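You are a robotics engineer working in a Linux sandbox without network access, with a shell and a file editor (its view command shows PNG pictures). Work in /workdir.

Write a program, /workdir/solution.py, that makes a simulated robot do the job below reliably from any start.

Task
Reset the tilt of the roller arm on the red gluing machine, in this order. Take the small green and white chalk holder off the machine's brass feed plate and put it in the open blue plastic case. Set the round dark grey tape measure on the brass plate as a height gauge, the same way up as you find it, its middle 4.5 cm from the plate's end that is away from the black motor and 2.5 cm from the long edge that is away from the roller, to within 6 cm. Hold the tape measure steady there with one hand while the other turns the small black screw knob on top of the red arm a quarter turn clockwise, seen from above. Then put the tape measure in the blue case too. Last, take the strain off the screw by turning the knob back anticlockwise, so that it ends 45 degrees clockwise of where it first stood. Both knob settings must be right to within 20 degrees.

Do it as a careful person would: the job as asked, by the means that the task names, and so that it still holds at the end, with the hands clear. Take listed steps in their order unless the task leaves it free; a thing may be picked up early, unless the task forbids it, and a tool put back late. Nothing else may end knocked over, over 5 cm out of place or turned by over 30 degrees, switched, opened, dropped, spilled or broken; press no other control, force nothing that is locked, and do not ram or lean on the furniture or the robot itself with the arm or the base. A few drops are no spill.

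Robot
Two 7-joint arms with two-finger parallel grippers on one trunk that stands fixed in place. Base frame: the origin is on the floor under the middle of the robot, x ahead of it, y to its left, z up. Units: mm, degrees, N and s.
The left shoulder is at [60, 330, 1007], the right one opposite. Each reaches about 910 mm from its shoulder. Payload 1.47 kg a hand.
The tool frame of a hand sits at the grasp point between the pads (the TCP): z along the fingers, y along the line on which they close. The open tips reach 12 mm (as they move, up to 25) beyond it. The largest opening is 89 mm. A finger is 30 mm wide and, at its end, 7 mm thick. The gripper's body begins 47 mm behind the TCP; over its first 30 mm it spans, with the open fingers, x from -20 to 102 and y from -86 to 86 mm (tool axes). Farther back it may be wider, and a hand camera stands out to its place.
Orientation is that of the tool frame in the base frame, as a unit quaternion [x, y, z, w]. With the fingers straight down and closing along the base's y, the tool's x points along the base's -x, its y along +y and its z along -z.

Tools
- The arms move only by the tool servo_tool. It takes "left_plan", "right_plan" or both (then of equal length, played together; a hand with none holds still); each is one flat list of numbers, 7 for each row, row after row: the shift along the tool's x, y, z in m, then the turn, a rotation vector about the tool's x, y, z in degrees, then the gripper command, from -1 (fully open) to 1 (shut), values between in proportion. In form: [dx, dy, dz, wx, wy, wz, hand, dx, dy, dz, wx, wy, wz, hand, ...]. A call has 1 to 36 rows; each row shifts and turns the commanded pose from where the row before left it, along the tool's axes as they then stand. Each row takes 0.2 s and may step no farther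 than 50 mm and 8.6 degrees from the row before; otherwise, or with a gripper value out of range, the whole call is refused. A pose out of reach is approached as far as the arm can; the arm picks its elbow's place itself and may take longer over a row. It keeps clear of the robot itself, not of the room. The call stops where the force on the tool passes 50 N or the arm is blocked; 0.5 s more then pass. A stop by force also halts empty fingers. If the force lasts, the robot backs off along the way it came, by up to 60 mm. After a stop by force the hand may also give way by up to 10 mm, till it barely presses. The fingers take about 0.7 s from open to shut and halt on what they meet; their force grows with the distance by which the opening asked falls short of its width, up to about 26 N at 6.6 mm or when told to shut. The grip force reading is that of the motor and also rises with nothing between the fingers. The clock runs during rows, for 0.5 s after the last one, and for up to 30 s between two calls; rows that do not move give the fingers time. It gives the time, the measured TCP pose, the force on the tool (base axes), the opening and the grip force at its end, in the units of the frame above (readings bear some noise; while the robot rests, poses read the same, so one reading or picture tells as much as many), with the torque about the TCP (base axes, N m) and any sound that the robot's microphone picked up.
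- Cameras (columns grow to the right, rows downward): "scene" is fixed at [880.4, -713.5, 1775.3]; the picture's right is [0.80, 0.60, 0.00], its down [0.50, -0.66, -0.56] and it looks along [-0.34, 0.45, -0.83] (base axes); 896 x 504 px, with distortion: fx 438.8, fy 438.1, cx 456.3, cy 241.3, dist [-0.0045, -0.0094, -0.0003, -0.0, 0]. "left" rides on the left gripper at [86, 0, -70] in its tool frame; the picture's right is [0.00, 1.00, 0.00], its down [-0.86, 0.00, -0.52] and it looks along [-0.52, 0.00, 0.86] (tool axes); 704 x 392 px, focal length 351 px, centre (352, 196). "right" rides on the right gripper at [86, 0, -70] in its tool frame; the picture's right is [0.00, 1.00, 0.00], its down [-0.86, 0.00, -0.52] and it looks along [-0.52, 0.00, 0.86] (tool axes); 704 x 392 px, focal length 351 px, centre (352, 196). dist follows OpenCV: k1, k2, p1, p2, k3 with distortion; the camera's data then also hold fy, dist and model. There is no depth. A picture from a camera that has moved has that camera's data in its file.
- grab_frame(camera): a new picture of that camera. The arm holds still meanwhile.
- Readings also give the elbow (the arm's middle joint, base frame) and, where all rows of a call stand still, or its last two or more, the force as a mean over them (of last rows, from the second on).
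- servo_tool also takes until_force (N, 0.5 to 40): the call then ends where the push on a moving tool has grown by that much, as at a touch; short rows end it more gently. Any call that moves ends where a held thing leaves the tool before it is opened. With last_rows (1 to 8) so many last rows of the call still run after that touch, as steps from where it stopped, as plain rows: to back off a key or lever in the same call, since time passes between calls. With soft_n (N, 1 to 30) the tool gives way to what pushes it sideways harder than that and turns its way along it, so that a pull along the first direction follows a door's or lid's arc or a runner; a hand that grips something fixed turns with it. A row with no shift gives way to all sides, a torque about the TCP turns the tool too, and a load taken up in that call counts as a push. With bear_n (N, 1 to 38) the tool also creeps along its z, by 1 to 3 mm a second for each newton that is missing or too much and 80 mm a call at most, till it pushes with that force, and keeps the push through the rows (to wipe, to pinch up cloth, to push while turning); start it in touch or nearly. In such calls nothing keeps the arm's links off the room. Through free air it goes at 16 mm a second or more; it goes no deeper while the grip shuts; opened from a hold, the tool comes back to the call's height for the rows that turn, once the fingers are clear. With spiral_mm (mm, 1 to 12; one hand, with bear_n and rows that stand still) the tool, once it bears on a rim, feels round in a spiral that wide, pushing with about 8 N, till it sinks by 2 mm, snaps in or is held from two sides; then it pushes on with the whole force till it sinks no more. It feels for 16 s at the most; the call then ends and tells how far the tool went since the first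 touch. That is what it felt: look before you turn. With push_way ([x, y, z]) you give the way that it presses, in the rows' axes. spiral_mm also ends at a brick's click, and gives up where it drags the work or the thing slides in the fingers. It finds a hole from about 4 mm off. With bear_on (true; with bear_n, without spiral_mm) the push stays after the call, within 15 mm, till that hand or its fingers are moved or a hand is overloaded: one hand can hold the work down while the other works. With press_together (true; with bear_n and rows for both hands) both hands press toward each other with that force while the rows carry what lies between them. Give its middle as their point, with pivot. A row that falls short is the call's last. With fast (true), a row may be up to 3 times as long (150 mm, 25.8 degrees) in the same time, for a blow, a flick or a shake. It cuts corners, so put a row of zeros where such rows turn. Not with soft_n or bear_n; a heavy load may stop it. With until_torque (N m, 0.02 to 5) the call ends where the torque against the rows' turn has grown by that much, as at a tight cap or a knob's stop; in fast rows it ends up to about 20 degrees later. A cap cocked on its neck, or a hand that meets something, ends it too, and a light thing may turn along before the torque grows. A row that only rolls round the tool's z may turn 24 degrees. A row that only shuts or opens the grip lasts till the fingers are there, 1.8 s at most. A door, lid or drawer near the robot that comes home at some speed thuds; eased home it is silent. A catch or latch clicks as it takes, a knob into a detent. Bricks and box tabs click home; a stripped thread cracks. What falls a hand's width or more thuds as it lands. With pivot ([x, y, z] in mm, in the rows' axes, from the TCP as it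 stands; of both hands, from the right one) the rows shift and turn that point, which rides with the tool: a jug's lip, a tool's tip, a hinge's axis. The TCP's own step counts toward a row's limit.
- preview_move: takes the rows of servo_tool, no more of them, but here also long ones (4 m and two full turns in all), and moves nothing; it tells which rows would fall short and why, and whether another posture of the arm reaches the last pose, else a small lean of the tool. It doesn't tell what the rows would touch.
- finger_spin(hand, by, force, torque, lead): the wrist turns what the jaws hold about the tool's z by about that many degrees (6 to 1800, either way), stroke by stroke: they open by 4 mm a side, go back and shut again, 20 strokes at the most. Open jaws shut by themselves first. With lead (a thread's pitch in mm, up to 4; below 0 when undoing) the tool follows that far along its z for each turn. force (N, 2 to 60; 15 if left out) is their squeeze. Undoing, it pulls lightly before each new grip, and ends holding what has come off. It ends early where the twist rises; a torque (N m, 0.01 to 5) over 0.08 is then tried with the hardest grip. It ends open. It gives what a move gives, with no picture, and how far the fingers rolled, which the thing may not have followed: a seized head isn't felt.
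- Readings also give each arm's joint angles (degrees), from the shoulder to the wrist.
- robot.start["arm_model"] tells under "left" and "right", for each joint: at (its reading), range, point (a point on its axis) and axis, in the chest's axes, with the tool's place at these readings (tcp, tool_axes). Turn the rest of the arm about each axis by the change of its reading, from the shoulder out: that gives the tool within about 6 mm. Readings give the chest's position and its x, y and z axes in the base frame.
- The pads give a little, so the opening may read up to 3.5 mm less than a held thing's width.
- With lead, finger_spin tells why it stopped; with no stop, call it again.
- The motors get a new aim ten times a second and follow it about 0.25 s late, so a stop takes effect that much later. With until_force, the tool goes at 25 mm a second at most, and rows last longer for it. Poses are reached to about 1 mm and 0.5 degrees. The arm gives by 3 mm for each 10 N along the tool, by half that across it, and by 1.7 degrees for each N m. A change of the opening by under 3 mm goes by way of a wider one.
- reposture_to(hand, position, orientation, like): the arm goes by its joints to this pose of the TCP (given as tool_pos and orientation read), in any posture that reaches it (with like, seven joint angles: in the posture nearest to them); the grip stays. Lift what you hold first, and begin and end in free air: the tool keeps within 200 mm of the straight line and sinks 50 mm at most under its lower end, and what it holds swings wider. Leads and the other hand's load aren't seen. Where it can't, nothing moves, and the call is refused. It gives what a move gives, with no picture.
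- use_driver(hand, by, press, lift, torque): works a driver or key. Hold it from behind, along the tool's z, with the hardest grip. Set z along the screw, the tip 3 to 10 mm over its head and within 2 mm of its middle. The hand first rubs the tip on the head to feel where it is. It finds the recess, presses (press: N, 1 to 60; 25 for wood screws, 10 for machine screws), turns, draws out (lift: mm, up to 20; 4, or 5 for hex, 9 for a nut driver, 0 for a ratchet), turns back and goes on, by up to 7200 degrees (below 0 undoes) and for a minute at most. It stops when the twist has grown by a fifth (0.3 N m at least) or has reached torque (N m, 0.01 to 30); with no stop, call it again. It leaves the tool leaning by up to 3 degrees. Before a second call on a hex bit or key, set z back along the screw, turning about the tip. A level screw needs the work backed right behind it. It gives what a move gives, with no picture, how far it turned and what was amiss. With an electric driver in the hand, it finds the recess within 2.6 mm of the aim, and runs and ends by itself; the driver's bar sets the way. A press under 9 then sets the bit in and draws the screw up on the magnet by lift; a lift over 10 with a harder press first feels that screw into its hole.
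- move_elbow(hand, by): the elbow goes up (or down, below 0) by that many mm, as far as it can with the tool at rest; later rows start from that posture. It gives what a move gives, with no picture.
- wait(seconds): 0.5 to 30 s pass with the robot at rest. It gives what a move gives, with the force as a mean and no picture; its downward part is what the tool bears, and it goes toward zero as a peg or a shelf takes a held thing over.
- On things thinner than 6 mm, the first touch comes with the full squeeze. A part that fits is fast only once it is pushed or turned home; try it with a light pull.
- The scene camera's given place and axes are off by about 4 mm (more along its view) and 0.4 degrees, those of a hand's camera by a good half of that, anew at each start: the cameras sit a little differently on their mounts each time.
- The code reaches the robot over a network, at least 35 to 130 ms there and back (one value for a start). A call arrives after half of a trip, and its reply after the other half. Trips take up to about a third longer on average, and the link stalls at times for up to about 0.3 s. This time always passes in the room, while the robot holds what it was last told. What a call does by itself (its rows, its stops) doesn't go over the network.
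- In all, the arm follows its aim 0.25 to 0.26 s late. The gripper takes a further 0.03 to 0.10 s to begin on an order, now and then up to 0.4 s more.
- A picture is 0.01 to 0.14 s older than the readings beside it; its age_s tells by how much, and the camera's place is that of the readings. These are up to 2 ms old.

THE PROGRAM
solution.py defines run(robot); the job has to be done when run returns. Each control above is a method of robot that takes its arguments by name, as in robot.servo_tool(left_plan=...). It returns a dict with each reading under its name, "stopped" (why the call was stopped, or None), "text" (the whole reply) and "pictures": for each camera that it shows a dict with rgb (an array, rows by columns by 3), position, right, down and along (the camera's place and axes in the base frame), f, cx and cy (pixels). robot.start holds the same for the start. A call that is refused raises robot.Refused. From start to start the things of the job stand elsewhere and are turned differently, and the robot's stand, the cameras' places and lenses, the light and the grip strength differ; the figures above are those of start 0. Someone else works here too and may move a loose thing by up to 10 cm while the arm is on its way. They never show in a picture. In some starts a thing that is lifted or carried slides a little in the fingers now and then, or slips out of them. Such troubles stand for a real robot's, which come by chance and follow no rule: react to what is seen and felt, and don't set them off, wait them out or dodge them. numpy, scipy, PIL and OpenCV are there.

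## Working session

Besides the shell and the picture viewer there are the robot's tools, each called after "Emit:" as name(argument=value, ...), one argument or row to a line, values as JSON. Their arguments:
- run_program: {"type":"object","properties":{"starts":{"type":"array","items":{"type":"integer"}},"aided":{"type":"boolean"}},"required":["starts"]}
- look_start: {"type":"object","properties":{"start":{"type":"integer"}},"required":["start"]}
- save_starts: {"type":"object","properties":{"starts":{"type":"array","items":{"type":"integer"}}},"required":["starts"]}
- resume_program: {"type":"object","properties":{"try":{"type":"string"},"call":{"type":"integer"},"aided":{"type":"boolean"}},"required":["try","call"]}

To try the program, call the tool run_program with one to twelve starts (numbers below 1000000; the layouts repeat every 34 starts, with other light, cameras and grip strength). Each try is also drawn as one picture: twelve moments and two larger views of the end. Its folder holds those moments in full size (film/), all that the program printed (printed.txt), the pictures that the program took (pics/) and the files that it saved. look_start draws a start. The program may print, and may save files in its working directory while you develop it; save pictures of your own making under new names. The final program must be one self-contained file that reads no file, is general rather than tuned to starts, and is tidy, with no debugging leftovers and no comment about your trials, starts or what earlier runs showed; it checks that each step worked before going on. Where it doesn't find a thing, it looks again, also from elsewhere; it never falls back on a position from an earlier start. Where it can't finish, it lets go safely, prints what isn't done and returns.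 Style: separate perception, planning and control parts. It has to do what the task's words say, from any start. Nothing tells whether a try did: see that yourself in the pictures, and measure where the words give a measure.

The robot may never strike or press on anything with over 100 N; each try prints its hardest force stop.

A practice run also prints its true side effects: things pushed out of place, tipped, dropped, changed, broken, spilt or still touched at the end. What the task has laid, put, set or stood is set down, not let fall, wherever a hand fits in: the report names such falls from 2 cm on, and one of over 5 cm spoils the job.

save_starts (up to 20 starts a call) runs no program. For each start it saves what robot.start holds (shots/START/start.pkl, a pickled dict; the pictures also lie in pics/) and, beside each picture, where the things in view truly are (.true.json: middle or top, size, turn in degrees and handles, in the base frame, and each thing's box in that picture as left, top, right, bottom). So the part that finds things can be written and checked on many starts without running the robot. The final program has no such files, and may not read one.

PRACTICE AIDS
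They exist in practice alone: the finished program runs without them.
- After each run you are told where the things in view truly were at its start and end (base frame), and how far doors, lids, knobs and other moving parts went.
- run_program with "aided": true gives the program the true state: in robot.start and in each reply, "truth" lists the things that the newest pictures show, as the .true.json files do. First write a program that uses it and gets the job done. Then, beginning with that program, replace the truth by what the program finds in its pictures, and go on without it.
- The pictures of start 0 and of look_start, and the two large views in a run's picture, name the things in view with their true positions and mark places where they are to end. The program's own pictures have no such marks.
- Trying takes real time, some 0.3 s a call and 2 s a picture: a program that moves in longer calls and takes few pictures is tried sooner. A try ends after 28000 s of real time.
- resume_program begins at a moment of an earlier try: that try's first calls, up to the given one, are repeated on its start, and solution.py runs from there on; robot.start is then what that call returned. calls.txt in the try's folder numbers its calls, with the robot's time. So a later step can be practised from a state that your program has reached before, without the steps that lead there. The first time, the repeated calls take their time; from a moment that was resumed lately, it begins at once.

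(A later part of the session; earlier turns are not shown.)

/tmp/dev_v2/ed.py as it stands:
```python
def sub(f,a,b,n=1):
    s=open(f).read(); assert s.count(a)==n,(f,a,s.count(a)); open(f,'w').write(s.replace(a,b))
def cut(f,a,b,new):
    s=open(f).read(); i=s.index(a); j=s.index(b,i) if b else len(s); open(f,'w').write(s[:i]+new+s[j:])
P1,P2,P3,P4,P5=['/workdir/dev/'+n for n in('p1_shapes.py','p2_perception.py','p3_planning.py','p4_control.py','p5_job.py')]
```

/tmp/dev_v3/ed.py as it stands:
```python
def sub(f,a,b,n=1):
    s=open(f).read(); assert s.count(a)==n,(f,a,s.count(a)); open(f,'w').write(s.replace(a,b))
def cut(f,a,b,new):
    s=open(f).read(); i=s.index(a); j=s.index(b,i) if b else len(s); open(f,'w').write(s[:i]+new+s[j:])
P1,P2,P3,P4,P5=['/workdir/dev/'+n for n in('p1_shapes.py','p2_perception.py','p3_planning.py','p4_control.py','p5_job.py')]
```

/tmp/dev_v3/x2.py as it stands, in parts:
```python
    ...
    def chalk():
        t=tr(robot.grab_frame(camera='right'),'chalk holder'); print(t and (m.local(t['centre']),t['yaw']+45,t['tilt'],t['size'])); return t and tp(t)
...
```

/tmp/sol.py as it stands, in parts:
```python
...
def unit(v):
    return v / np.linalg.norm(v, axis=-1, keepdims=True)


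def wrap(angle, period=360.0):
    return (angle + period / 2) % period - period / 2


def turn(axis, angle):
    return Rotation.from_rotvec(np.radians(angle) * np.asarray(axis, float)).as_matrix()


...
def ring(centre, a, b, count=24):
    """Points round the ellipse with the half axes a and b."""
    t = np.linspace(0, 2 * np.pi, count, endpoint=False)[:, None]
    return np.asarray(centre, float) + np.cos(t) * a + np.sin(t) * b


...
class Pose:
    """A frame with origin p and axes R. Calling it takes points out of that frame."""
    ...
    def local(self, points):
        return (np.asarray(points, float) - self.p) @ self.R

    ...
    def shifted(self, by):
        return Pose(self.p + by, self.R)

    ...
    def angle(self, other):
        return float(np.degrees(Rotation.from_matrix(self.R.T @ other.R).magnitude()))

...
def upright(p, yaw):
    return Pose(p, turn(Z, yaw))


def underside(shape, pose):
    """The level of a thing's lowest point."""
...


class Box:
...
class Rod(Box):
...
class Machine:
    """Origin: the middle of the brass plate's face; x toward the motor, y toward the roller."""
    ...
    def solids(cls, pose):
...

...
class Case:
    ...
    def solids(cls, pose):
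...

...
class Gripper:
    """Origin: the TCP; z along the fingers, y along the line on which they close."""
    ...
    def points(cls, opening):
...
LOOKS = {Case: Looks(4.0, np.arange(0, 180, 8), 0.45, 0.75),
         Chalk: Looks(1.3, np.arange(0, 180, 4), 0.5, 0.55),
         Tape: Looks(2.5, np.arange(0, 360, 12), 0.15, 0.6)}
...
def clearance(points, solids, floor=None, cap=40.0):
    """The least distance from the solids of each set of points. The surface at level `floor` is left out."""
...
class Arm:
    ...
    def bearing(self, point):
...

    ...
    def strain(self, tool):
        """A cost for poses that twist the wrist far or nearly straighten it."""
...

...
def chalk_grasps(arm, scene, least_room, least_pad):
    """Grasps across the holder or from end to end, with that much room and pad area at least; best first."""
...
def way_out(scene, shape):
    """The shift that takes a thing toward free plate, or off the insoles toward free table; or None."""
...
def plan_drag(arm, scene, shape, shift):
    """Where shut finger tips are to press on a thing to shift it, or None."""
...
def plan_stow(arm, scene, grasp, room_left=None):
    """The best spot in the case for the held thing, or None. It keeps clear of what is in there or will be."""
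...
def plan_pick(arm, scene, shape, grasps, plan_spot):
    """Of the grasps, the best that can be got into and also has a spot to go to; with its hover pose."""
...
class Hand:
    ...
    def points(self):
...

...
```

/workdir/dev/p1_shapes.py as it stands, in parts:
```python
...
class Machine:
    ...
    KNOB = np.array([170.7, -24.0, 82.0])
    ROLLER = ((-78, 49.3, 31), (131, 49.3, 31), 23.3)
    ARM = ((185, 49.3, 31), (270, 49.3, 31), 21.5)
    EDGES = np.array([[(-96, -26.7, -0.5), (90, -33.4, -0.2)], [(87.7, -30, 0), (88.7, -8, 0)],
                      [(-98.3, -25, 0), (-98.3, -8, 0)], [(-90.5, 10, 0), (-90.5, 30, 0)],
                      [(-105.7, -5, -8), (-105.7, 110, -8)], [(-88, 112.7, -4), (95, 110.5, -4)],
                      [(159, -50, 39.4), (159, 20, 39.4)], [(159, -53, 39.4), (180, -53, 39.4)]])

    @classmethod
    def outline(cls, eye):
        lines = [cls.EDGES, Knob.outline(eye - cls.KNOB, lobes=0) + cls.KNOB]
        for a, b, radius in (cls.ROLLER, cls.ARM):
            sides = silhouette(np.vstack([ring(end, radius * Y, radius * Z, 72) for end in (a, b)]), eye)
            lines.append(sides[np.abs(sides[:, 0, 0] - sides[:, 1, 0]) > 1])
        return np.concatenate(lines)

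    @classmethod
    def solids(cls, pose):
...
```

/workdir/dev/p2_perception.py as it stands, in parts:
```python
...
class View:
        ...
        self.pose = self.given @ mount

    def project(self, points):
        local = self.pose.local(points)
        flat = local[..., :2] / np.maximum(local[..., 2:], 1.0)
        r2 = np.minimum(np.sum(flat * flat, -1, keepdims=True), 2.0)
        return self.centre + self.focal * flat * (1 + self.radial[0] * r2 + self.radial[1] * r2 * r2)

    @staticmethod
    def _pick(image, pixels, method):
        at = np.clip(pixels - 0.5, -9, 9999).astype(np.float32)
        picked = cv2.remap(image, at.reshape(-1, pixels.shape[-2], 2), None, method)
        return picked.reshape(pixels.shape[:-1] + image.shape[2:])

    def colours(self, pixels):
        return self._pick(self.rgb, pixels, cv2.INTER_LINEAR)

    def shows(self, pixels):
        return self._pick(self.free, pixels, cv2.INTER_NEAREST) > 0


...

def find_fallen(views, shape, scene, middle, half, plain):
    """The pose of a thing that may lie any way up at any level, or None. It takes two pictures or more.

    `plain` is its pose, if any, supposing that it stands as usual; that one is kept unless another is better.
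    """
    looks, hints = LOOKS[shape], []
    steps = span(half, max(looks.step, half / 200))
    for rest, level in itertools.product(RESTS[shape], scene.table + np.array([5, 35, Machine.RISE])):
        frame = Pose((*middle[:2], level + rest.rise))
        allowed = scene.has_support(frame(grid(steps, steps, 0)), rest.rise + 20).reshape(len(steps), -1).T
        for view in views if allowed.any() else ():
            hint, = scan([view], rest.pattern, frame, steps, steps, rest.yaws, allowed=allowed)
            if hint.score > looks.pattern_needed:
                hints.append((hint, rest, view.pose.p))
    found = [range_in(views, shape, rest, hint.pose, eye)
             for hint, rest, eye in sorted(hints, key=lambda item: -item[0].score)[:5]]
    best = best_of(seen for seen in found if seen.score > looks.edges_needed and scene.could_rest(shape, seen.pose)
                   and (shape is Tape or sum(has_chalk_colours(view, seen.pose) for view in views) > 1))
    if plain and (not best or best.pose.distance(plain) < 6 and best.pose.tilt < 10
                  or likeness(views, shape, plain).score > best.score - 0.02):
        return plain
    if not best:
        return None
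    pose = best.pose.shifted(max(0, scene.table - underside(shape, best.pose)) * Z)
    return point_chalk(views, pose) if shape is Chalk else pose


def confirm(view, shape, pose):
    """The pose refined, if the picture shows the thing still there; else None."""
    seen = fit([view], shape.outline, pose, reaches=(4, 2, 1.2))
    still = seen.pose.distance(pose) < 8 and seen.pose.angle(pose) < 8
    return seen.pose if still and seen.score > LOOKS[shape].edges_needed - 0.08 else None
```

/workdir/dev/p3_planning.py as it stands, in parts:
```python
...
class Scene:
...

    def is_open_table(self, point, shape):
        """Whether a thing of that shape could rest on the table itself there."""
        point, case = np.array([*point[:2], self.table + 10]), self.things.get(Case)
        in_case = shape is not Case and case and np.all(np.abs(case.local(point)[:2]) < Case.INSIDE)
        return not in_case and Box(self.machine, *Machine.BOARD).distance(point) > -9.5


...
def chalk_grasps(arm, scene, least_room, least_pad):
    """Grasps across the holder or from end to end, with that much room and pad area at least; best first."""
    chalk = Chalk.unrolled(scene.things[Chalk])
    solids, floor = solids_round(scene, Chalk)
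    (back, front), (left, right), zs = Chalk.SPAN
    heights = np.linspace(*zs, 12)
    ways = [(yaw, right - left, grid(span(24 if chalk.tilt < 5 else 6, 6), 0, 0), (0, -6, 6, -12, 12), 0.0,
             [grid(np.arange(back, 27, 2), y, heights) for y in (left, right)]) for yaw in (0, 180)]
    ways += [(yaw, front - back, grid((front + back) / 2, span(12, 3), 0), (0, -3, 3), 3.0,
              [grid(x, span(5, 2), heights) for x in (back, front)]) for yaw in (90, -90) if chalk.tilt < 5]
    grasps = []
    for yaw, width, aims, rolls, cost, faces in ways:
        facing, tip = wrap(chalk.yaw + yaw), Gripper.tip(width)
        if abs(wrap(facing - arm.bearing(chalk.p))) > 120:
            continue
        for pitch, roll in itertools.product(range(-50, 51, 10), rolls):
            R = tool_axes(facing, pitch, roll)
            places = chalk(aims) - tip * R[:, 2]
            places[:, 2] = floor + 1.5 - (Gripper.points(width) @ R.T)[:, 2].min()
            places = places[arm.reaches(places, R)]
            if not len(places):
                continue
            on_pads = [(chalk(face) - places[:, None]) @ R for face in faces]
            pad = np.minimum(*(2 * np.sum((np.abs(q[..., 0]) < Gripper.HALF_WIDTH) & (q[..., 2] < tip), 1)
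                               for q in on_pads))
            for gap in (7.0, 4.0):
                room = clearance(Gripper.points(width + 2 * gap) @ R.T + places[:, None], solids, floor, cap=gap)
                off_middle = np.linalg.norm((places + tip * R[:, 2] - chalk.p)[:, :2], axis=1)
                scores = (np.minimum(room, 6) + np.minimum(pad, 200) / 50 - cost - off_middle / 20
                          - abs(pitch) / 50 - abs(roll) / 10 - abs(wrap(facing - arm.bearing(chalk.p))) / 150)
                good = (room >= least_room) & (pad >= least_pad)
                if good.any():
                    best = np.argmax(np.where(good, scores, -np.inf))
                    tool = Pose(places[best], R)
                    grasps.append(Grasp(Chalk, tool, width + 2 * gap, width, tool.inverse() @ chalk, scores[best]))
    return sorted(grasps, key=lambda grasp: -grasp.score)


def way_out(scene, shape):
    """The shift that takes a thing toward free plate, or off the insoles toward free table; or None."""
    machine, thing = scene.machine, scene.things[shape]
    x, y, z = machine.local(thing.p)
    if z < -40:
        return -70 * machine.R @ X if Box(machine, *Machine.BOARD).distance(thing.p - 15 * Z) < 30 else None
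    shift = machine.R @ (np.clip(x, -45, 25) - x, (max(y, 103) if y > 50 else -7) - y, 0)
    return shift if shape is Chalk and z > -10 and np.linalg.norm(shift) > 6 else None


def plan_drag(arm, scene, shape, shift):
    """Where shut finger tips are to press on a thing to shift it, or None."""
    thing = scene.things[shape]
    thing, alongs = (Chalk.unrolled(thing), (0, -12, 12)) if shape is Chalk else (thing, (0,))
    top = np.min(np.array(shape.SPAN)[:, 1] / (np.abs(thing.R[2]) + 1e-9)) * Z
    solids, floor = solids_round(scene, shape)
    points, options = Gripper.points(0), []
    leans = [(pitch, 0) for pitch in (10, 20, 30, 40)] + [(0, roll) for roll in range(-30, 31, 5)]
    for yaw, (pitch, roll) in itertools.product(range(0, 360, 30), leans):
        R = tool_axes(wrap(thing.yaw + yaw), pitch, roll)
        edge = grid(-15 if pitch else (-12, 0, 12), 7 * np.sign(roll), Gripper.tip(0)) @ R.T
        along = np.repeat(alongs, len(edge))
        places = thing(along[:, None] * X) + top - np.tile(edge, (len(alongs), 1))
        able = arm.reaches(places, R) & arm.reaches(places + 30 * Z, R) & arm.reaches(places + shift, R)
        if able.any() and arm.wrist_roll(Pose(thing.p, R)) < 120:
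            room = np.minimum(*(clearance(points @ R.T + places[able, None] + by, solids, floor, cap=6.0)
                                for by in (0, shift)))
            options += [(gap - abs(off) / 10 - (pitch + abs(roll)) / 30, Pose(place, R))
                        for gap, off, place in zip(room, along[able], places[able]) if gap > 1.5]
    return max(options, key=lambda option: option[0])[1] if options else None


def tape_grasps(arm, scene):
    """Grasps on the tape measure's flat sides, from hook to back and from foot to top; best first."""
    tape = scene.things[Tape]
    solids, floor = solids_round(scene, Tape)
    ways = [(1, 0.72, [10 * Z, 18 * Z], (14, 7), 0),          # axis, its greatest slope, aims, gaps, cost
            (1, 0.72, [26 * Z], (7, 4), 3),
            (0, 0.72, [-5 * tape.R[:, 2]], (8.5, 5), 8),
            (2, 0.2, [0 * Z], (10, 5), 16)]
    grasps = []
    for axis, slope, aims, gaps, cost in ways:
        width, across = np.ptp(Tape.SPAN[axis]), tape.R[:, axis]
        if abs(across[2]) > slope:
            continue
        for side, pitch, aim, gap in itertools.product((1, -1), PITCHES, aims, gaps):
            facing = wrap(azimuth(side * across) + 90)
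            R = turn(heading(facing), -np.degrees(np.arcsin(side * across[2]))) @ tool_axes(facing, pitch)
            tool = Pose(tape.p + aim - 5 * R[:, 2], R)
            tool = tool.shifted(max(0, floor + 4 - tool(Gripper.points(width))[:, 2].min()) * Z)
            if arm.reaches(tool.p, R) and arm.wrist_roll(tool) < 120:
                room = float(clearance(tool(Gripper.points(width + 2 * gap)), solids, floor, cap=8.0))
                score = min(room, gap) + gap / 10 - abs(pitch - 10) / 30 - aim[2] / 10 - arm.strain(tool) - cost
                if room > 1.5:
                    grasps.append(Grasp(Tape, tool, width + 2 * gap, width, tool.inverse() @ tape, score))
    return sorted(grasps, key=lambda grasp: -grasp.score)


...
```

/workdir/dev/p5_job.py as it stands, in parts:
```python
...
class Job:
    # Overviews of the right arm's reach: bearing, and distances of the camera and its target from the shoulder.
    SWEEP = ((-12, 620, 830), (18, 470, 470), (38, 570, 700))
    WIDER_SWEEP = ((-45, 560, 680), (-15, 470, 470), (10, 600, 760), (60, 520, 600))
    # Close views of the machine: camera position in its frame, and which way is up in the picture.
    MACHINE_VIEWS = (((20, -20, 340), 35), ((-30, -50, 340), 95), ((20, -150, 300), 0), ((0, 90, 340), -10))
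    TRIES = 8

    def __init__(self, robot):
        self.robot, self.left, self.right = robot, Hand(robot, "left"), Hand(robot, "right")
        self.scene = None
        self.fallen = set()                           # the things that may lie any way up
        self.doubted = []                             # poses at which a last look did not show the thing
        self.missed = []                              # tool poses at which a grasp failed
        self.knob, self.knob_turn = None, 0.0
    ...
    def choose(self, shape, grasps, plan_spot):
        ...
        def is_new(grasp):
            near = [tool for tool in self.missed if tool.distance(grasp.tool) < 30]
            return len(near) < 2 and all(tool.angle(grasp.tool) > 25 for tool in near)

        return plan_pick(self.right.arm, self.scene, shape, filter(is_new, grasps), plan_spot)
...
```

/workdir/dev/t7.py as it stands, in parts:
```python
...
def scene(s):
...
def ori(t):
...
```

```bash
cd /workdir/dev; python - <<'E'
from ed import *
sub(P2,'''    pose = best.pose.shifted(max(0, scene.table - underside(shape, best.pose)) * Z)
''','''    pose = bed_down(views, shape, best.pose, scene.table)
''')
sub(P2,'''def find_fallen(''','''def bed_down(views, shape, pose, level):
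    """The pose laid flat at that level if it nearly lies so, and in any case no lower."""
    axis = pose.R[:, 0 if shape is Chalk else 1]
    flat = unit(axis * (Z if abs(axis[2]) > 0.7 else X + Y))
    laid = Pose(pose.p, Rotation.align_vectors([flat], [axis])[0].as_matrix() @ pose.R)
    gap, sight = underside(shape, laid) - level, np.mean([view.pose.p for view in views], 0) - pose.p
    if gap < 6 and laid.angle(pose) < 12:
        return laid.shifted(-gap * sight / sight[2])
    return pose.shifted(max(0, level - underside(shape, pose)) * Z)


def find_fallen(''')
sub(P2,'''    return seen.pose if still and seen.score > LOOKS[shape].edges_needed - 0.08 else None''',
'''    needed = LOOKS[shape].edges_needed - (0.08 if pose.tilt < 45 else 0.2)     # a toppled thing shows less contrast
    return seen.pose if still and seen.score > needed else None''')
sub(P1,'''    @classmethod
    def parts(cls, pose):''','''    @staticmethod
    def insoles(pose):
        """The two fans of insoles on the board, with their heels."""
        heels = ((-195, -18), (-192, -50), (-170, -80), (-193, 68), (-192, 105), (-160, 150))
        return ([Box(pose, (-180, 60), ys, (-161, -118)) for ys in ((-110, 12), (35, 180))]
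                + [Rod(pose, (x, y, -161), (x, y, -118), 32) for x, y in heels])

    @classmethod
    def parts(cls, pose):''')
sub(P3,'''    def is_open_table(self''','''    def off_insoles(self, points, floor):
        """A bonus for each set of points that keeps off the insoles, when it is to go down beside them."""
        return clearance(points, Machine.insoles(self.machine) if floor < self.table + 16 else [], floor, cap=3.0)

    def is_open_table(self''')
sub(P3,'''for x in (back, front)]) for yaw in (90, -90) if chalk.tilt < 5]''','''for x in (back, front)]) for yaw in (90, -90)]''')
sub(P3,'''                room = clearance(Gripper.points(width + 2 * gap) @ R.T + places[:, None], solids, floor, cap=gap)
''','''                points = Gripper.points(width + 2 * gap) @ R.T + places[:, None]
                room = clearance(points, solids, floor, cap=gap)
''')
sub(P3,'''                scores = (np.minimum(room, 6) + np.minimum(pad, 200) / 50 - cost - off_middle / 20
                          - abs(pitch) / 50 - abs(roll) / 10 - abs(wrap(facing - arm.bearing(chalk.p))) / 150)
''','''                scores = (np.minimum(room, 6) + scene.off_insoles(points, floor) + np.minimum(pad, 200) / 50 - cost
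                          - off_middle / 20 - abs(pitch) / 50 - abs(roll) / 10
                          - abs(wrap(facing - arm.bearing(chalk.p))) / 150)
''')
sub(P3,'''            room = np.minimum(*(clearance(points @ R.T + places[able, None] + by, solids, floor, cap=6.0)
                                for by in (0, shift)))
            options += [(gap - abs(off) / 10 - (pitch + abs(roll)) / 30, Pose(place, R))
                        for gap, off, place in zip(room, along[able], places[able]) if gap > 1.5]
''','''            points = Gripper.points(0) @ R.T + places[able, None]
            room = np.minimum(*(clearance(points + by, solids, floor, cap=6.0) for by in (0, shift)))
            scores = room + scene.off_insoles(points, floor) - np.abs(along[able]) / 10 - (pitch + abs(roll)) / 30
            options += [(score, Pose(place, R)) for gap, score, place in zip(room, scores, places[able]) if gap > 1.5]
''')
sub(P3,'''    points, options = Gripper.points(0), []
    leans = [(pitch, 0) for pitch in (10, 20, 30, 40)] + [(0, roll) for roll in range(-30, 31, 5)]
''','''    leans = [(pitch, 0) for pitch in (10, 20, 30, 40)] + [(0, roll) for roll in range(-30, 31, 5)]
    options = []
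''')
sub(P3,'''                room = float(clearance(tool(Gripper.points(width + 2 * gap)), solids, floor, cap=8.0))
                score = min(room, gap) + gap / 10 - abs(pitch - 10) / 30 - aim[2] / 10 - arm.strain(tool) - cost
''','''                points = tool(Gripper.points(width + 2 * gap))
                room = float(clearance(points, solids, floor, cap=8.0))
                score = (min(room, gap) + scene.off_insoles(points, floor) + gap / 10 - abs(pitch - 10) / 30
                         - aim[2] / 10 - arm.strain(tool) - cost)
''')
cut(P3,'def way_out(','def plan_drag(','''def way_out(scene, shape):
    """The shift that takes a thing toward free plate or free table, or None."""
    machine, thing = scene.machine, scene.things[shape]
    x, y, z = machine.local(thing.p)
    if z > -40:
        shift = machine.R @ (np.clip(x, -45, 25) - x, (max(y, 103) if y > 50 else -7) - y, 0)
        return shift if shape is Chalk and z > -10 and np.linalg.norm(shift) > 6 else None
    if not scene.is_open_table(thing.p, Case):        # out along the insoles
        return -70 * machine.R @ X
    shifts = ring(0, 40 * X, 40 * Y, 12)
    room = clearance(thing(shape.POINTS) + shifts[:, None], scene.solids(without=shape)[1:], cap=60.0)
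    astray = np.linalg.norm(thing.p + shifts - machine(Machine.FREE_TABLE.mean(0)), axis=1)
    return shifts[np.argmax(room - astray / 4)]


''')
sub(P5,'''            return len(near) < 2 and all(tool.angle(grasp.tool) > 25 for tool in near)
''','''            return len(near) < 2 and all(tool.angle(grasp.tool) > 35 for tool in near)
''')
sub(P5,'TRIES = 8','TRIES = 12')
E
cat > t24.py <<'E'
from t7 import *
sc=scene(32); m=sc.machine
for name,pose in (('66',upright((567,-296.5,736.8),-130)),('66b',upright((543.5,-271.5,725.5),-133)),('groove',m@upright((-170,22,-144.5),0)),('front',m@upright((-235,80,-144.5),70))):
    sc.things[Chalk]=pose; G=chalk_grasps(R,sc,4.5,75); p=plan_pick(R,sc,Chalk,G,lambda g:plan_stow(R,sc,g))
    sh=way_out(sc,Chalk); d=plan_drag(R,sc,Chalk,sh); fl=pose.p[2]-5.5
    print(name,m.local(pose.p),p and (p[0].width,ori(p[0].tool),m.local(p[0].tool.p),sc.off_insoles(p[0].tool(Gripper.points(p[0].opening)),fl)),'| drag',m.R.T@sh,d and (ori(d),sc.off_insoles(d(Gripper.points(0)),fl)))
t=Pose((683,36,753.5),turn(Z,-56)@turn(Y,75)); sc=scene(32); sc.things[Tape]=t; del sc.things[Chalk]; print(sc.machine.local(t.p),sc.things[Case].p, way_out(sc,Tape), plan_drag(R,sc,Tape,way_out(sc,Tape)))
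E
python t24.py;  (timeout 500 python fb.py tape 0 2 027_start63 027_start68 027_start72 027_start67 027_start70 027_start62 > /tmp/fb0.txt 2>&1 & timeout 500 python fb.py tape 1 2 027_start63 027_start68 027_start72 027_start67 027_start70 027_start62 > /tmp/fb1.txt 2>&1; wait); cat /tmp/fb0.txt /tmp/fb1.txt | sort | cut -c5-
```

```text
66 [-234.4  -14.5 -144.2] (64.5, 'f-40 lean0', array([-245.9,  -20.3, -128.3]), np.float64(3.0)) | drag [-38.6  10.4   0. ] ('f-40 lean0', np.float64(3.0))
66b [-268.7  -13.4 -155.5] (12.0, 'f47 lean12', array([-274.5,    4.4, -132.3]), np.float64(3.0)) | drag [-28.3  28.3   0. ] ('f-103 lean0', np.float64(3.0))
groove [-170.    22.  -144.5] (12.0, 'f-45 lean30', array([-176.5,   22. , -119.3]), np.float64(-14.752596520603621)) | drag [-70.  -0.   0.] ('f-45 lean40', np.float64(-3.380977813763593))
front [-235.    80.  -144.5] (64.5, 'f-65 lean0', array([-244.7,   88.6, -128.6]), np.float64(-2.5664419877113787)) | drag [-38.6  10.4   0. ] ('f85 lean0', np.float64(3.0))
[-387.5  302.6 -127.5] [ 442. -165.  724.] [-34.6 -20.    0. ] <sol.Pose object at 0x7f77c4660050>
start62 131 close 3 [ 385 -185  754] t 101 -> BAD d19 yaw155 tilt44 59s ('e0.67', False)
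start62 139 round 3 [ 385 -185  754] t 101 -> OK  d0 yaw-4 tilt99 43s ('e0.86', False)
start63 108 close 2 [ 311 -242  736] t 90 -> OK  d3 yaw-1 tilt90 26s ('e0.78', False)
start63 136 close 2 [ 337 -236  736] t 90 -> BAD d329 yaw53 tilt32 23s ('e0.75', False)
start63 145 close 2 [ 398 -197  736] t 90 -> OK  d4 yaw-0 tilt90 22s ('e0.72', False)
start63 63 close 2 [ 456 -167  754] t 101 -> BAD d247 yaw-175 tilt37 23s ('e0.61', False)
start63 71 round 3 [ 456 -167  754] t 101 -> MISS 48s None
start63 79 sweep 3 [ 456 -167  754] t 101 -> BAD d10 yaw-1 tilt13 60s ('e0.77', False)
start68 155 close 2 [ 608 -188  754] t 103 -> OK  d1 yaw4 tilt100 28s ('e0.71', False)
start68 164 round 3 [ 608 -188  754] t 103 -> OK  d3 yaw3 tilt109 49s ('e0.68', False)
start68 170 sweep 3 [ 608 -188  754] t 103 -> BAD d332 yaw116 tilt46 53s ('e0.61', False)
start70 144 close 2 [ 681 -255  762] t 63 -> OK  d2 yaw0 tilt64 26s ('e0.86', False)
start70 165 close 2 [ 630 -222  748] t 90 -> OK  d1 yaw2 tilt93 25s ('e0.81', False)
start70 178 close 2 [ 619 -214  746] t 96 -> OK  d2 yaw-178 tilt98 20s ('e0.77', False)
start70 191 close 2 [ 613 -200  743] t 94 -> OK  d2 yaw-1 tilt97 25s ('e0.80', False)
start70 213 close 2 [ 608 -151  736] t 90 -> OK  d1 yaw2 tilt90 23s ('e0.79', False)
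start72 113 close 2 [ 673 -248  763] t 65 -> OK  d1 yaw0 tilt65 20s ('e0.86', False)
start72 92 close 2 [ 673 -246  763] t 67 -> OK  d1 yaw-1 tilt68 25s ('e0.80', False)
```

```bash
cd /workdir; ls; ls dev; wc -l dev/p*.py
```

```text
dev
pics
runs
shots
solution.py
start0
a.png
b.png
ba.py
bench.py
btn.py
build.sh
c.sh
cam.py
crops.py
ctl.py
data.py
dbuild.sh
e1.py
e2.py
e3.py
e4.py
e5.py
e6.py
ed.py
fb.py
fp.py
kin.py
logs.py
m0.png
m1.png
m2.png
meas.py
mont.py
mounts.pkl
p1_shapes.py
p2_perception.py
p3_planning.py
p4_control.py
p5_job.py
pk.py
s.py
shape.py
slips.py
t1.py
t10.py
t11.py
t12.py
t13.py
t14.py
t15.py
t16.py
t17.py
t18.py
t19.py
t2.py
t20.py
t21.py
t22.py
t23.py
t24.py
t3.py
t4.py
t5.py
t6.py
t7.py
t8.py
t9.py
tab.py
tr.py
x1.py
x2.py
x3.py
x4.py
x_common.py
x_inject.py
x_trace.py
z.png
  350 dev/p1_shapes.py
  471 dev/p2_perception.py
  501 dev/p3_planning.py
  139 dev/p4_control.py
  482 dev/p5_job.py
    9 dev/pk.py
 1952 total
```

```bash
cd /workdir; cp -r dev /tmp/dev_v5; sh dev/build.sh; cat dev/build.sh dev/dbuild.sh; cat dev/p1_shapes.py
```

```text
cd /workdir; cat dev/p1_shapes.py dev/p2_perception.py dev/p3_planning.py dev/p4_control.py dev/p5_job.py > solution.py 2>/dev/null
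cd /workdir && sh dev/build.sh && cat dev/x_trace.py >> solution.py
"""Reset the tilt of the roller arm on the red gluing machine.

The right hand carries the things and turns the knob; the left hand steadies the tape measure.
Lengths are in mm, angles in degrees and forces in N. The parts of this file are geometry, shapes,
perception, planning, control and the job.
"""
import itertools
from collections import namedtuple

import cv2
import numpy as np
from scipy.optimize import least_squares, minimize
from scipy.spatial.transform import Rotation


class Trouble(Exception):
    """A step did not work."""


class Slip(Trouble):
    """A held thing has left the fingers."""

    def __init__(self, shape):
        super().__init__(f"{shape.NAME} slipped out of the fingers")
        self.shape = shape


class Hopeless(Trouble):
    """A step cannot work, however often it is tried."""


class Moved(Trouble):
    """A thing is no longer where it was seen."""


# ======================================================================================================
# Geometry
# ======================================================================================================

X, Y, Z = np.eye(3)


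def unit(v):
    return v / np.linalg.norm(v, axis=-1, keepdims=True)


def wrap(angle, period=360.0):
    return (angle + period / 2) % period - period / 2


def turn(axis, angle):
    return Rotation.from_rotvec(np.radians(angle) * np.asarray(axis, float)).as_matrix()


def azimuth(v):
    return float(np.degrees(np.arctan2(v[1], v[0])))


def heading(angle):
    return np.array([np.cos(np.radians(angle)), np.sin(np.radians(angle)), 0.0])


def grid(xs, ys, zs):
    return np.array(list(itertools.product(*map(np.atleast_1d, (xs, ys, zs)))), float)


def ring(centre, a, b, count=24):
    """Points round the ellipse with the half axes a and b."""
    t = np.linspace(0, 2 * np.pi, count, endpoint=False)[:, None]
    return np.asarray(centre, float) + np.cos(t) * a + np.sin(t) * b


def rectangle(half_x, half_y, z, x=0.0):
    return np.array([[x + i * half_x, j * half_y, z] for i, j in ((1, 1), (-1, 1), (-1, -1), (1, -1))], float)


def loop(points):
    """The segments of a closed line through the points."""
    return np.stack([points, np.roll(points, -1, axis=0)], axis=1)


def silhouette(points, eye):
    """The segments that bound the convex hull of the points, seen from the eye."""
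    along = unit(points.mean(0) - eye)
    across = np.linalg.svd(along[None])[2][1:]
    flat = (points - eye) @ across.T / ((points - eye) @ along)[:, None]
    return loop(points[cv2.convexHull((1000 * flat).astype(np.float32), returnPoints=False)[:, 0]])


class Pose:
    """A frame with origin p and axes R. Calling it takes points out of that frame."""

    def __init__(self, p=(0, 0, 0), R=np.eye(3)):
        self.p, self.R = np.array(p, float), np.array(R, float)

    def __call__(self, points):
        return np.asarray(points, float) @ self.R.T + self.p

    def __matmul__(self, other):
        return Pose(self(other.p), self.R @ other.R)

    def local(self, points):
        return (np.asarray(points, float) - self.p) @ self.R

    def inverse(self):
        return Pose(-self.p @ self.R, self.R.T)

    def shifted(self, by):
        return Pose(self.p + by, self.R)

    def distance(self, other):
        return float(np.linalg.norm(self.p - other.p))

    def angle(self, other):
        return float(np.degrees(Rotation.from_matrix(self.R.T @ other.R).magnitude()))

    @property
    def yaw(self):
        return azimuth(self.R[:, 0])

    @property
    def tilt(self):
        return float(np.degrees(np.arccos(np.clip(self.R[2, 2], -1, 1))))


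def upright(p, yaw):
    return Pose(p, turn(Z, yaw))


def underside(shape, pose):
    """The level of a thing's lowest point."""
    return float(pose(shape.POINTS)[:, 2].min())


class Box:
    def __init__(self, pose, xs, ys, zs):
        low, high = np.array([xs, ys, zs], float).T
        self.pose, self.half = pose @ Pose((low + high) / 2), (high - low) / 2

    def excess(self, local):
        return np.abs(local) - self.half

    def distance(self, points):
        """Signed distance of the points from the surface."""
        q = self.excess(self.pose.local(points))
        return np.linalg.norm(np.maximum(q, 0), axis=-1) + np.minimum(q.max(-1), 0)


class Rod(Box):
    def __init__(self, pose, a, b, radius):
        a, b = np.array(a, float), np.array(b, float)
        axes = Rotation.align_vectors([b - a], [Z])[0].as_matrix()
        self.pose, self.half = pose @ Pose((a + b) / 2, axes), np.array([radius, np.linalg.norm(b - a) / 2])

    def excess(self, local):
        return np.stack([np.hypot(local[..., 0], local[..., 1]), np.abs(local[..., 2])], -1) - self.half


# ======================================================================================================
# Shapes, each in its own frame
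# ======================================================================================================

class Machine:
    """Origin: the middle of the brass plate's face; x toward the motor, y toward the roller."""
    RISE = 161.0                                  # of the plate over the table
    FAR_PLATE = (0.0, 95.0, -3.0)                 # the steel plate behind the roller
    GAUGE = np.array([-45.0, -5.0, 0.0])          # where the tape measure is asked to stand
    LAST_STAND = -85.0                            # with its middle any farther out, it might tip off
    LANE = -14.0                                  # there a finger has room between it and the roller
    BOARD = ((-240, 340), (-200, 235), (-161, -115))    # under the machine, with the insoles on it
    TRAY = ((-185, 900), (235, 900), (-161, -80))       # behind the machine
    TABLE = ((-600, 220), (-230, 900))                  # as far as the right arm reaches
    FREE_TABLE = grid(range(-470, -320, 35), range(-100, 301, 50), -RISE)    # in front of the board
    KNOB = np.array([170.7, -24.0, 82.0])
    ROLLER = ((-78, 49.3, 31), (131, 49.3, 31), 23.3)
    ARM = ((185, 49.3, 31), (270, 49.3, 31), 21.5)
    EDGES = np.array([[(-96, -26.7, -0.5), (90, -33.4, -0.2)], [(87.7, -30, 0), (88.7, -8, 0)],
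                      [(-98.3, -25, 0), (-98.3, -8, 0)], [(-90.5, 10, 0), (-90.5, 30, 0)],
                      [(-105.7, -5, -8), (-105.7, 110, -8)], [(-88, 112.7, -4), (95, 110.5, -4)],
                      [(159, -50, 39.4), (159, 20, 39.4)], [(159, -53, 39.4), (180, -53, 39.4)]])

    @classmethod
    def outline(cls, eye):
        lines = [cls.EDGES, Knob.outline(eye - cls.KNOB, lobes=0) + cls.KNOB]
        for a, b, radius in (cls.ROLLER, cls.ARM):
            sides = silhouette(np.vstack([ring(end, radius * Y, radius * Z, 72) for end in (a, b)]), eye)
            lines.append(sides[np.abs(sides[:, 0, 0] - sides[:, 1, 0]) > 1])
        return np.concatenate(lines)

    @classmethod
    def solids(cls, pose):
        return cls.parts(pose) + [Box(pose, *cls.BOARD), Box(pose, *cls.TRAY)]

    @staticmethod
    def insoles(pose):
        """The two fans of insoles on the board, with their heels."""
        heels = ((-195, -18), (-192, -50), (-170, -80), (-193, 68), (-192, 105), (-160, 150))
        return ([Box(pose, (-180, 60), ys, (-161, -118)) for ys in ((-110, 12), (35, 180))]
                + [Rod(pose, (x, y, -161), (x, y, -118), 32) for x, y in heels])

    @classmethod
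    def parts(cls, pose):
        boxes = [((-97, 90), (-33, 40), (-8, 0)),             # brass plate
                 ((-106, 95), (-6, 112), (-120, -7)),         # bracket and frame
                 ((-88, 95), (60, 112), (-10, -3)),           # steel plate
                 ((93, 130), (-14, 20), (-40, 18)),           # brass block
                 ((95, 300), (-55, 118), (-160, -8)),         # red body
                 ((159, 181), (-53, 30), (0, 40)),            # cross arm
                 ((120, 290), (72, 122), (-10, 44))]          # hinge
        rods = [cls.ROLLER,
                ((-92, 49.3, 31), (-78, 49.3, 31), 13),       # roller cap
                ((131, 49.3, 31), (290, 49.3, 31), 23),       # red arm
                ((124, 10, 0), (124, 10, 29), 8),             # bolt
                ((153, -50, 25), (90, -50, -90), 7),          # spring
                ((206, 3, 27), (235, 6, 107), 6),             # lever
                ((170.7, -24, 40), (170.7, -24, 94), 24),     # knob
                ((266, -67, -10), (266, -67, 90), 37),        # cup
                ((336, 38, -100), (336, 38, 128), 50)]        # motor
        return [Box(pose, *box) for box in boxes] + [Rod(pose, *rod) for rod in rods]


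class Knob:
    """Origin: its middle; x through one of its seven lobes."""
    PERIOD = 360 / 7
    WIDTH = 45.0

    @staticmethod
    def outline(eye, lobes=1.0):
        t = np.linspace(0, 2 * np.pi, 84, endpoint=False)
        radius = 22.0 + 2.0 * lobes * np.cos(7 * t)
        rim = np.stack([radius * np.cos(t), radius * np.sin(t), 0 * t], -1)
        rim[:, 2] = np.where(np.sum(rim * (eye - rim), -1) > 0, -3.0, 3.0)
        return loop(rim)


class Case:
    """Origin: the middle of its floor; y along its longer side."""
    NAME = "the blue case"
    RISE = 4.0                                    # of the origin over what it stands on
    INSIDE = np.array([48.0, 56.5])
    RIM = 22.0
    POINTS = np.vstack([rectangle(51.3, 59.5, RIM), rectangle(51.3, 59.5, -RISE)])

    @classmethod
    def outline(cls, eye):
        return silhouette(cls.POINTS, eye)

    @classmethod
    def solids(cls, pose):
        (x, y), zs = cls.INSIDE, (-cls.RISE, cls.RIM)
        return [Box(pose, xs, ys, zs) for xs, ys in (((x, x + 4), (-y, y)), ((-x - 4, -x), (-y, y)),
                                                     ((-x - 4, x + 4), (y, y + 4)), ((-x - 4, x + 4), (-y - 4, -y)))]

    @classmethod
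    def holds(cls, pose, shape, thing):
        corners = pose.local(thing(shape.POINTS))
        return bool(np.all(np.abs(corners[:, :2]) < cls.INSIDE + 5) and corners[:, 2].min() < cls.RIM / 2)


class Chalk:
    """Origin: the middle of its green body; x toward the chalk tip."""
    NAME = "the chalk holder"
    RISE = 5.5
    SPAN = ((-27.5, 37.0), (-6.0, 6.0), (-5.5, 5.5))
    POINTS = grid(np.linspace(-31.5, 37, 9), SPAN[1], SPAN[2])       # with room for a tip seen at the wrong end
    LEANS = [(slope, roll) for slope in (0, -8, 8) for roll in (0, -15, 15, -30, 30)]    # that it is set down with

    @staticmethod
    def outline(eye):
        body = silhouette(grid((-27.3, 27.3), (-6, 6), (-5.5, 5.5)), eye)
        return np.concatenate([body, loop(rectangle(24.7, 4.1, 5.5))]) if unit(eye)[2] > 0.3 else body

    @staticmethod
    def unrolled(pose):
        """The pose without its roll about the long axis, which the fingers need not mind."""
        return upright(pose.p, pose.yaw) @ Pose(R=turn(Y, -np.degrees(np.arcsin(pose.R[2, 0]))))

    @staticmethod
    def tip_outline(eye):
        return silhouette(grid((27.5, 36.5), (-4.2, 4.2), (-4, 4)), eye)

    @classmethod
    def solids(cls, pose):
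        return [Box(pose, *cls.SPAN)]


class Tape:
    """Origin: its middle; z away from its flat foot, x toward the hook and the lock button."""
    NAME = "the tape measure"
    RISE = 33.5
    SPAN = ((-36.0, 36.0), (-16.0, 16.0), (-33.5, 33.5))
    PROFILE = np.array([(x, 0, z) for x, z in (
        (-33, -33.5), (-36, -29), (-36, -18), (-36, -10), (-35, 0), (-32.5, 11), (-27, 21), (-16, 30), (-8, 32.7),
        (0, 33.5), (13, 30.5), (25, 21), (31.5, 8), (34, -2), (35.5, -10), (35.5, -18), (35.5, -29), (32, -33.5),
        (16, -33.5), (0, -33.5), (-16, -33.5))])
    POINTS = np.vstack([PROFILE - 16 * Y, PROFILE, PROFILE + 16 * Y])
    LEANS = [(0, 0)]
    BUTTON = np.array([22.0, 0.0, 29.0])
    BLADE = np.array([36.0, 0.0, -19.5])          # where its yellow end shows

    @classmethod
    def outline(cls, eye):
        band = [cls.PROFILE + y * Y for y in (-14, 14)]
        caps = [ring((-1, y, 0), 24 * X, 24 * Z) for y in (-19.5, 19.5)]
        button = ring(cls.BUTTON, 8.1 * Y, 10.5 * np.cross(Y, unit(cls.BUTTON)), 16)
        seams = np.concatenate([loop(ring((-1, y, 0), 27 * X, 27 * Z)) for y in (-16.3, 16.3)])
        hook = loop(np.array([(36.5, -10, -18), (36.5, 10, -18), (36.5, 10, -32), (36.5, -10, -32)]))
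        lines = [silhouette(np.vstack(band + caps + [button]), eye)]
        for marks, normals in ((seams, seams.mean(1) * (1, 0, 1)), (seams, seams.mean(1) * (0, 1, 0) / 2.5),
                               (loop(button), cls.BUTTON), (hook, X)):
            facing = np.sum(unit(normals) * unit(eye - marks.mean(1)), 1)
            lines.append(marks[facing > (0.5 if np.any(normals[..., 1]) else 0.3)])
        return np.concatenate(lines)

    @classmethod
    def solids(cls, pose):
        return [Box(pose, *cls.SPAN)]


class Gripper:
    """Origin: the TCP; z along the fingers, y along the line on which they close."""
    WIDEST = 89.0
    HALF_WIDTH = 15.0                             # of a finger
    THICKNESS = ((0, 7), (6.9, 7), (7, 13.3), (15, 13.3), (23, 13.3), (31, 13.3), (38, 13.3), (46, 19.4),
                 (55, 27.7), (62, 34))            # of a finger, by the distance from its tip
    CAMERA = Pose((86, 0, -70), turn(Y, -31.2) @ turn(Z, 90))

    @staticmethod
    def tip(opening):
        """How far the finger tips reach beyond the TCP."""
        return np.sqrt(55.0 ** 2 - (opening / 2 - 9) ** 2) - 29.9

    @classmethod
    def finger(cls, opening, side):
        return np.vstack([grid(np.linspace(-cls.HALF_WIDTH, cls.HALF_WIDTH, 5),
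                               side * (opening / 2 + np.array([0, thick])), cls.tip(opening) - back)
                          for back, thick in cls.THICKNESS])

    @classmethod
    def points(cls, opening):
        knuckle = min(86.0, 55 + 0.36 * opening)
        return np.vstack([cls.finger(opening, 1), cls.finger(opening, -1),
                          grid((-12, 0, 12), (-knuckle, knuckle), (-45, -60)),
                          grid((-28, 0, 28), np.linspace(-52, 52, 5), -47),
                          grid((-38, 38), np.linspace(-52, 52, 5), (-75, -105, -135)),
                          grid(0, (-55, 55), (-80, -110, -140)),
                          grid((60, 82, 104), (-22, 0, 22), (-50, -85)),
                          ring(-180 * Z, 50 * X, 50 * Y, 8), ring(-250 * Z, 70 * X, 70 * Y, 8)])
```

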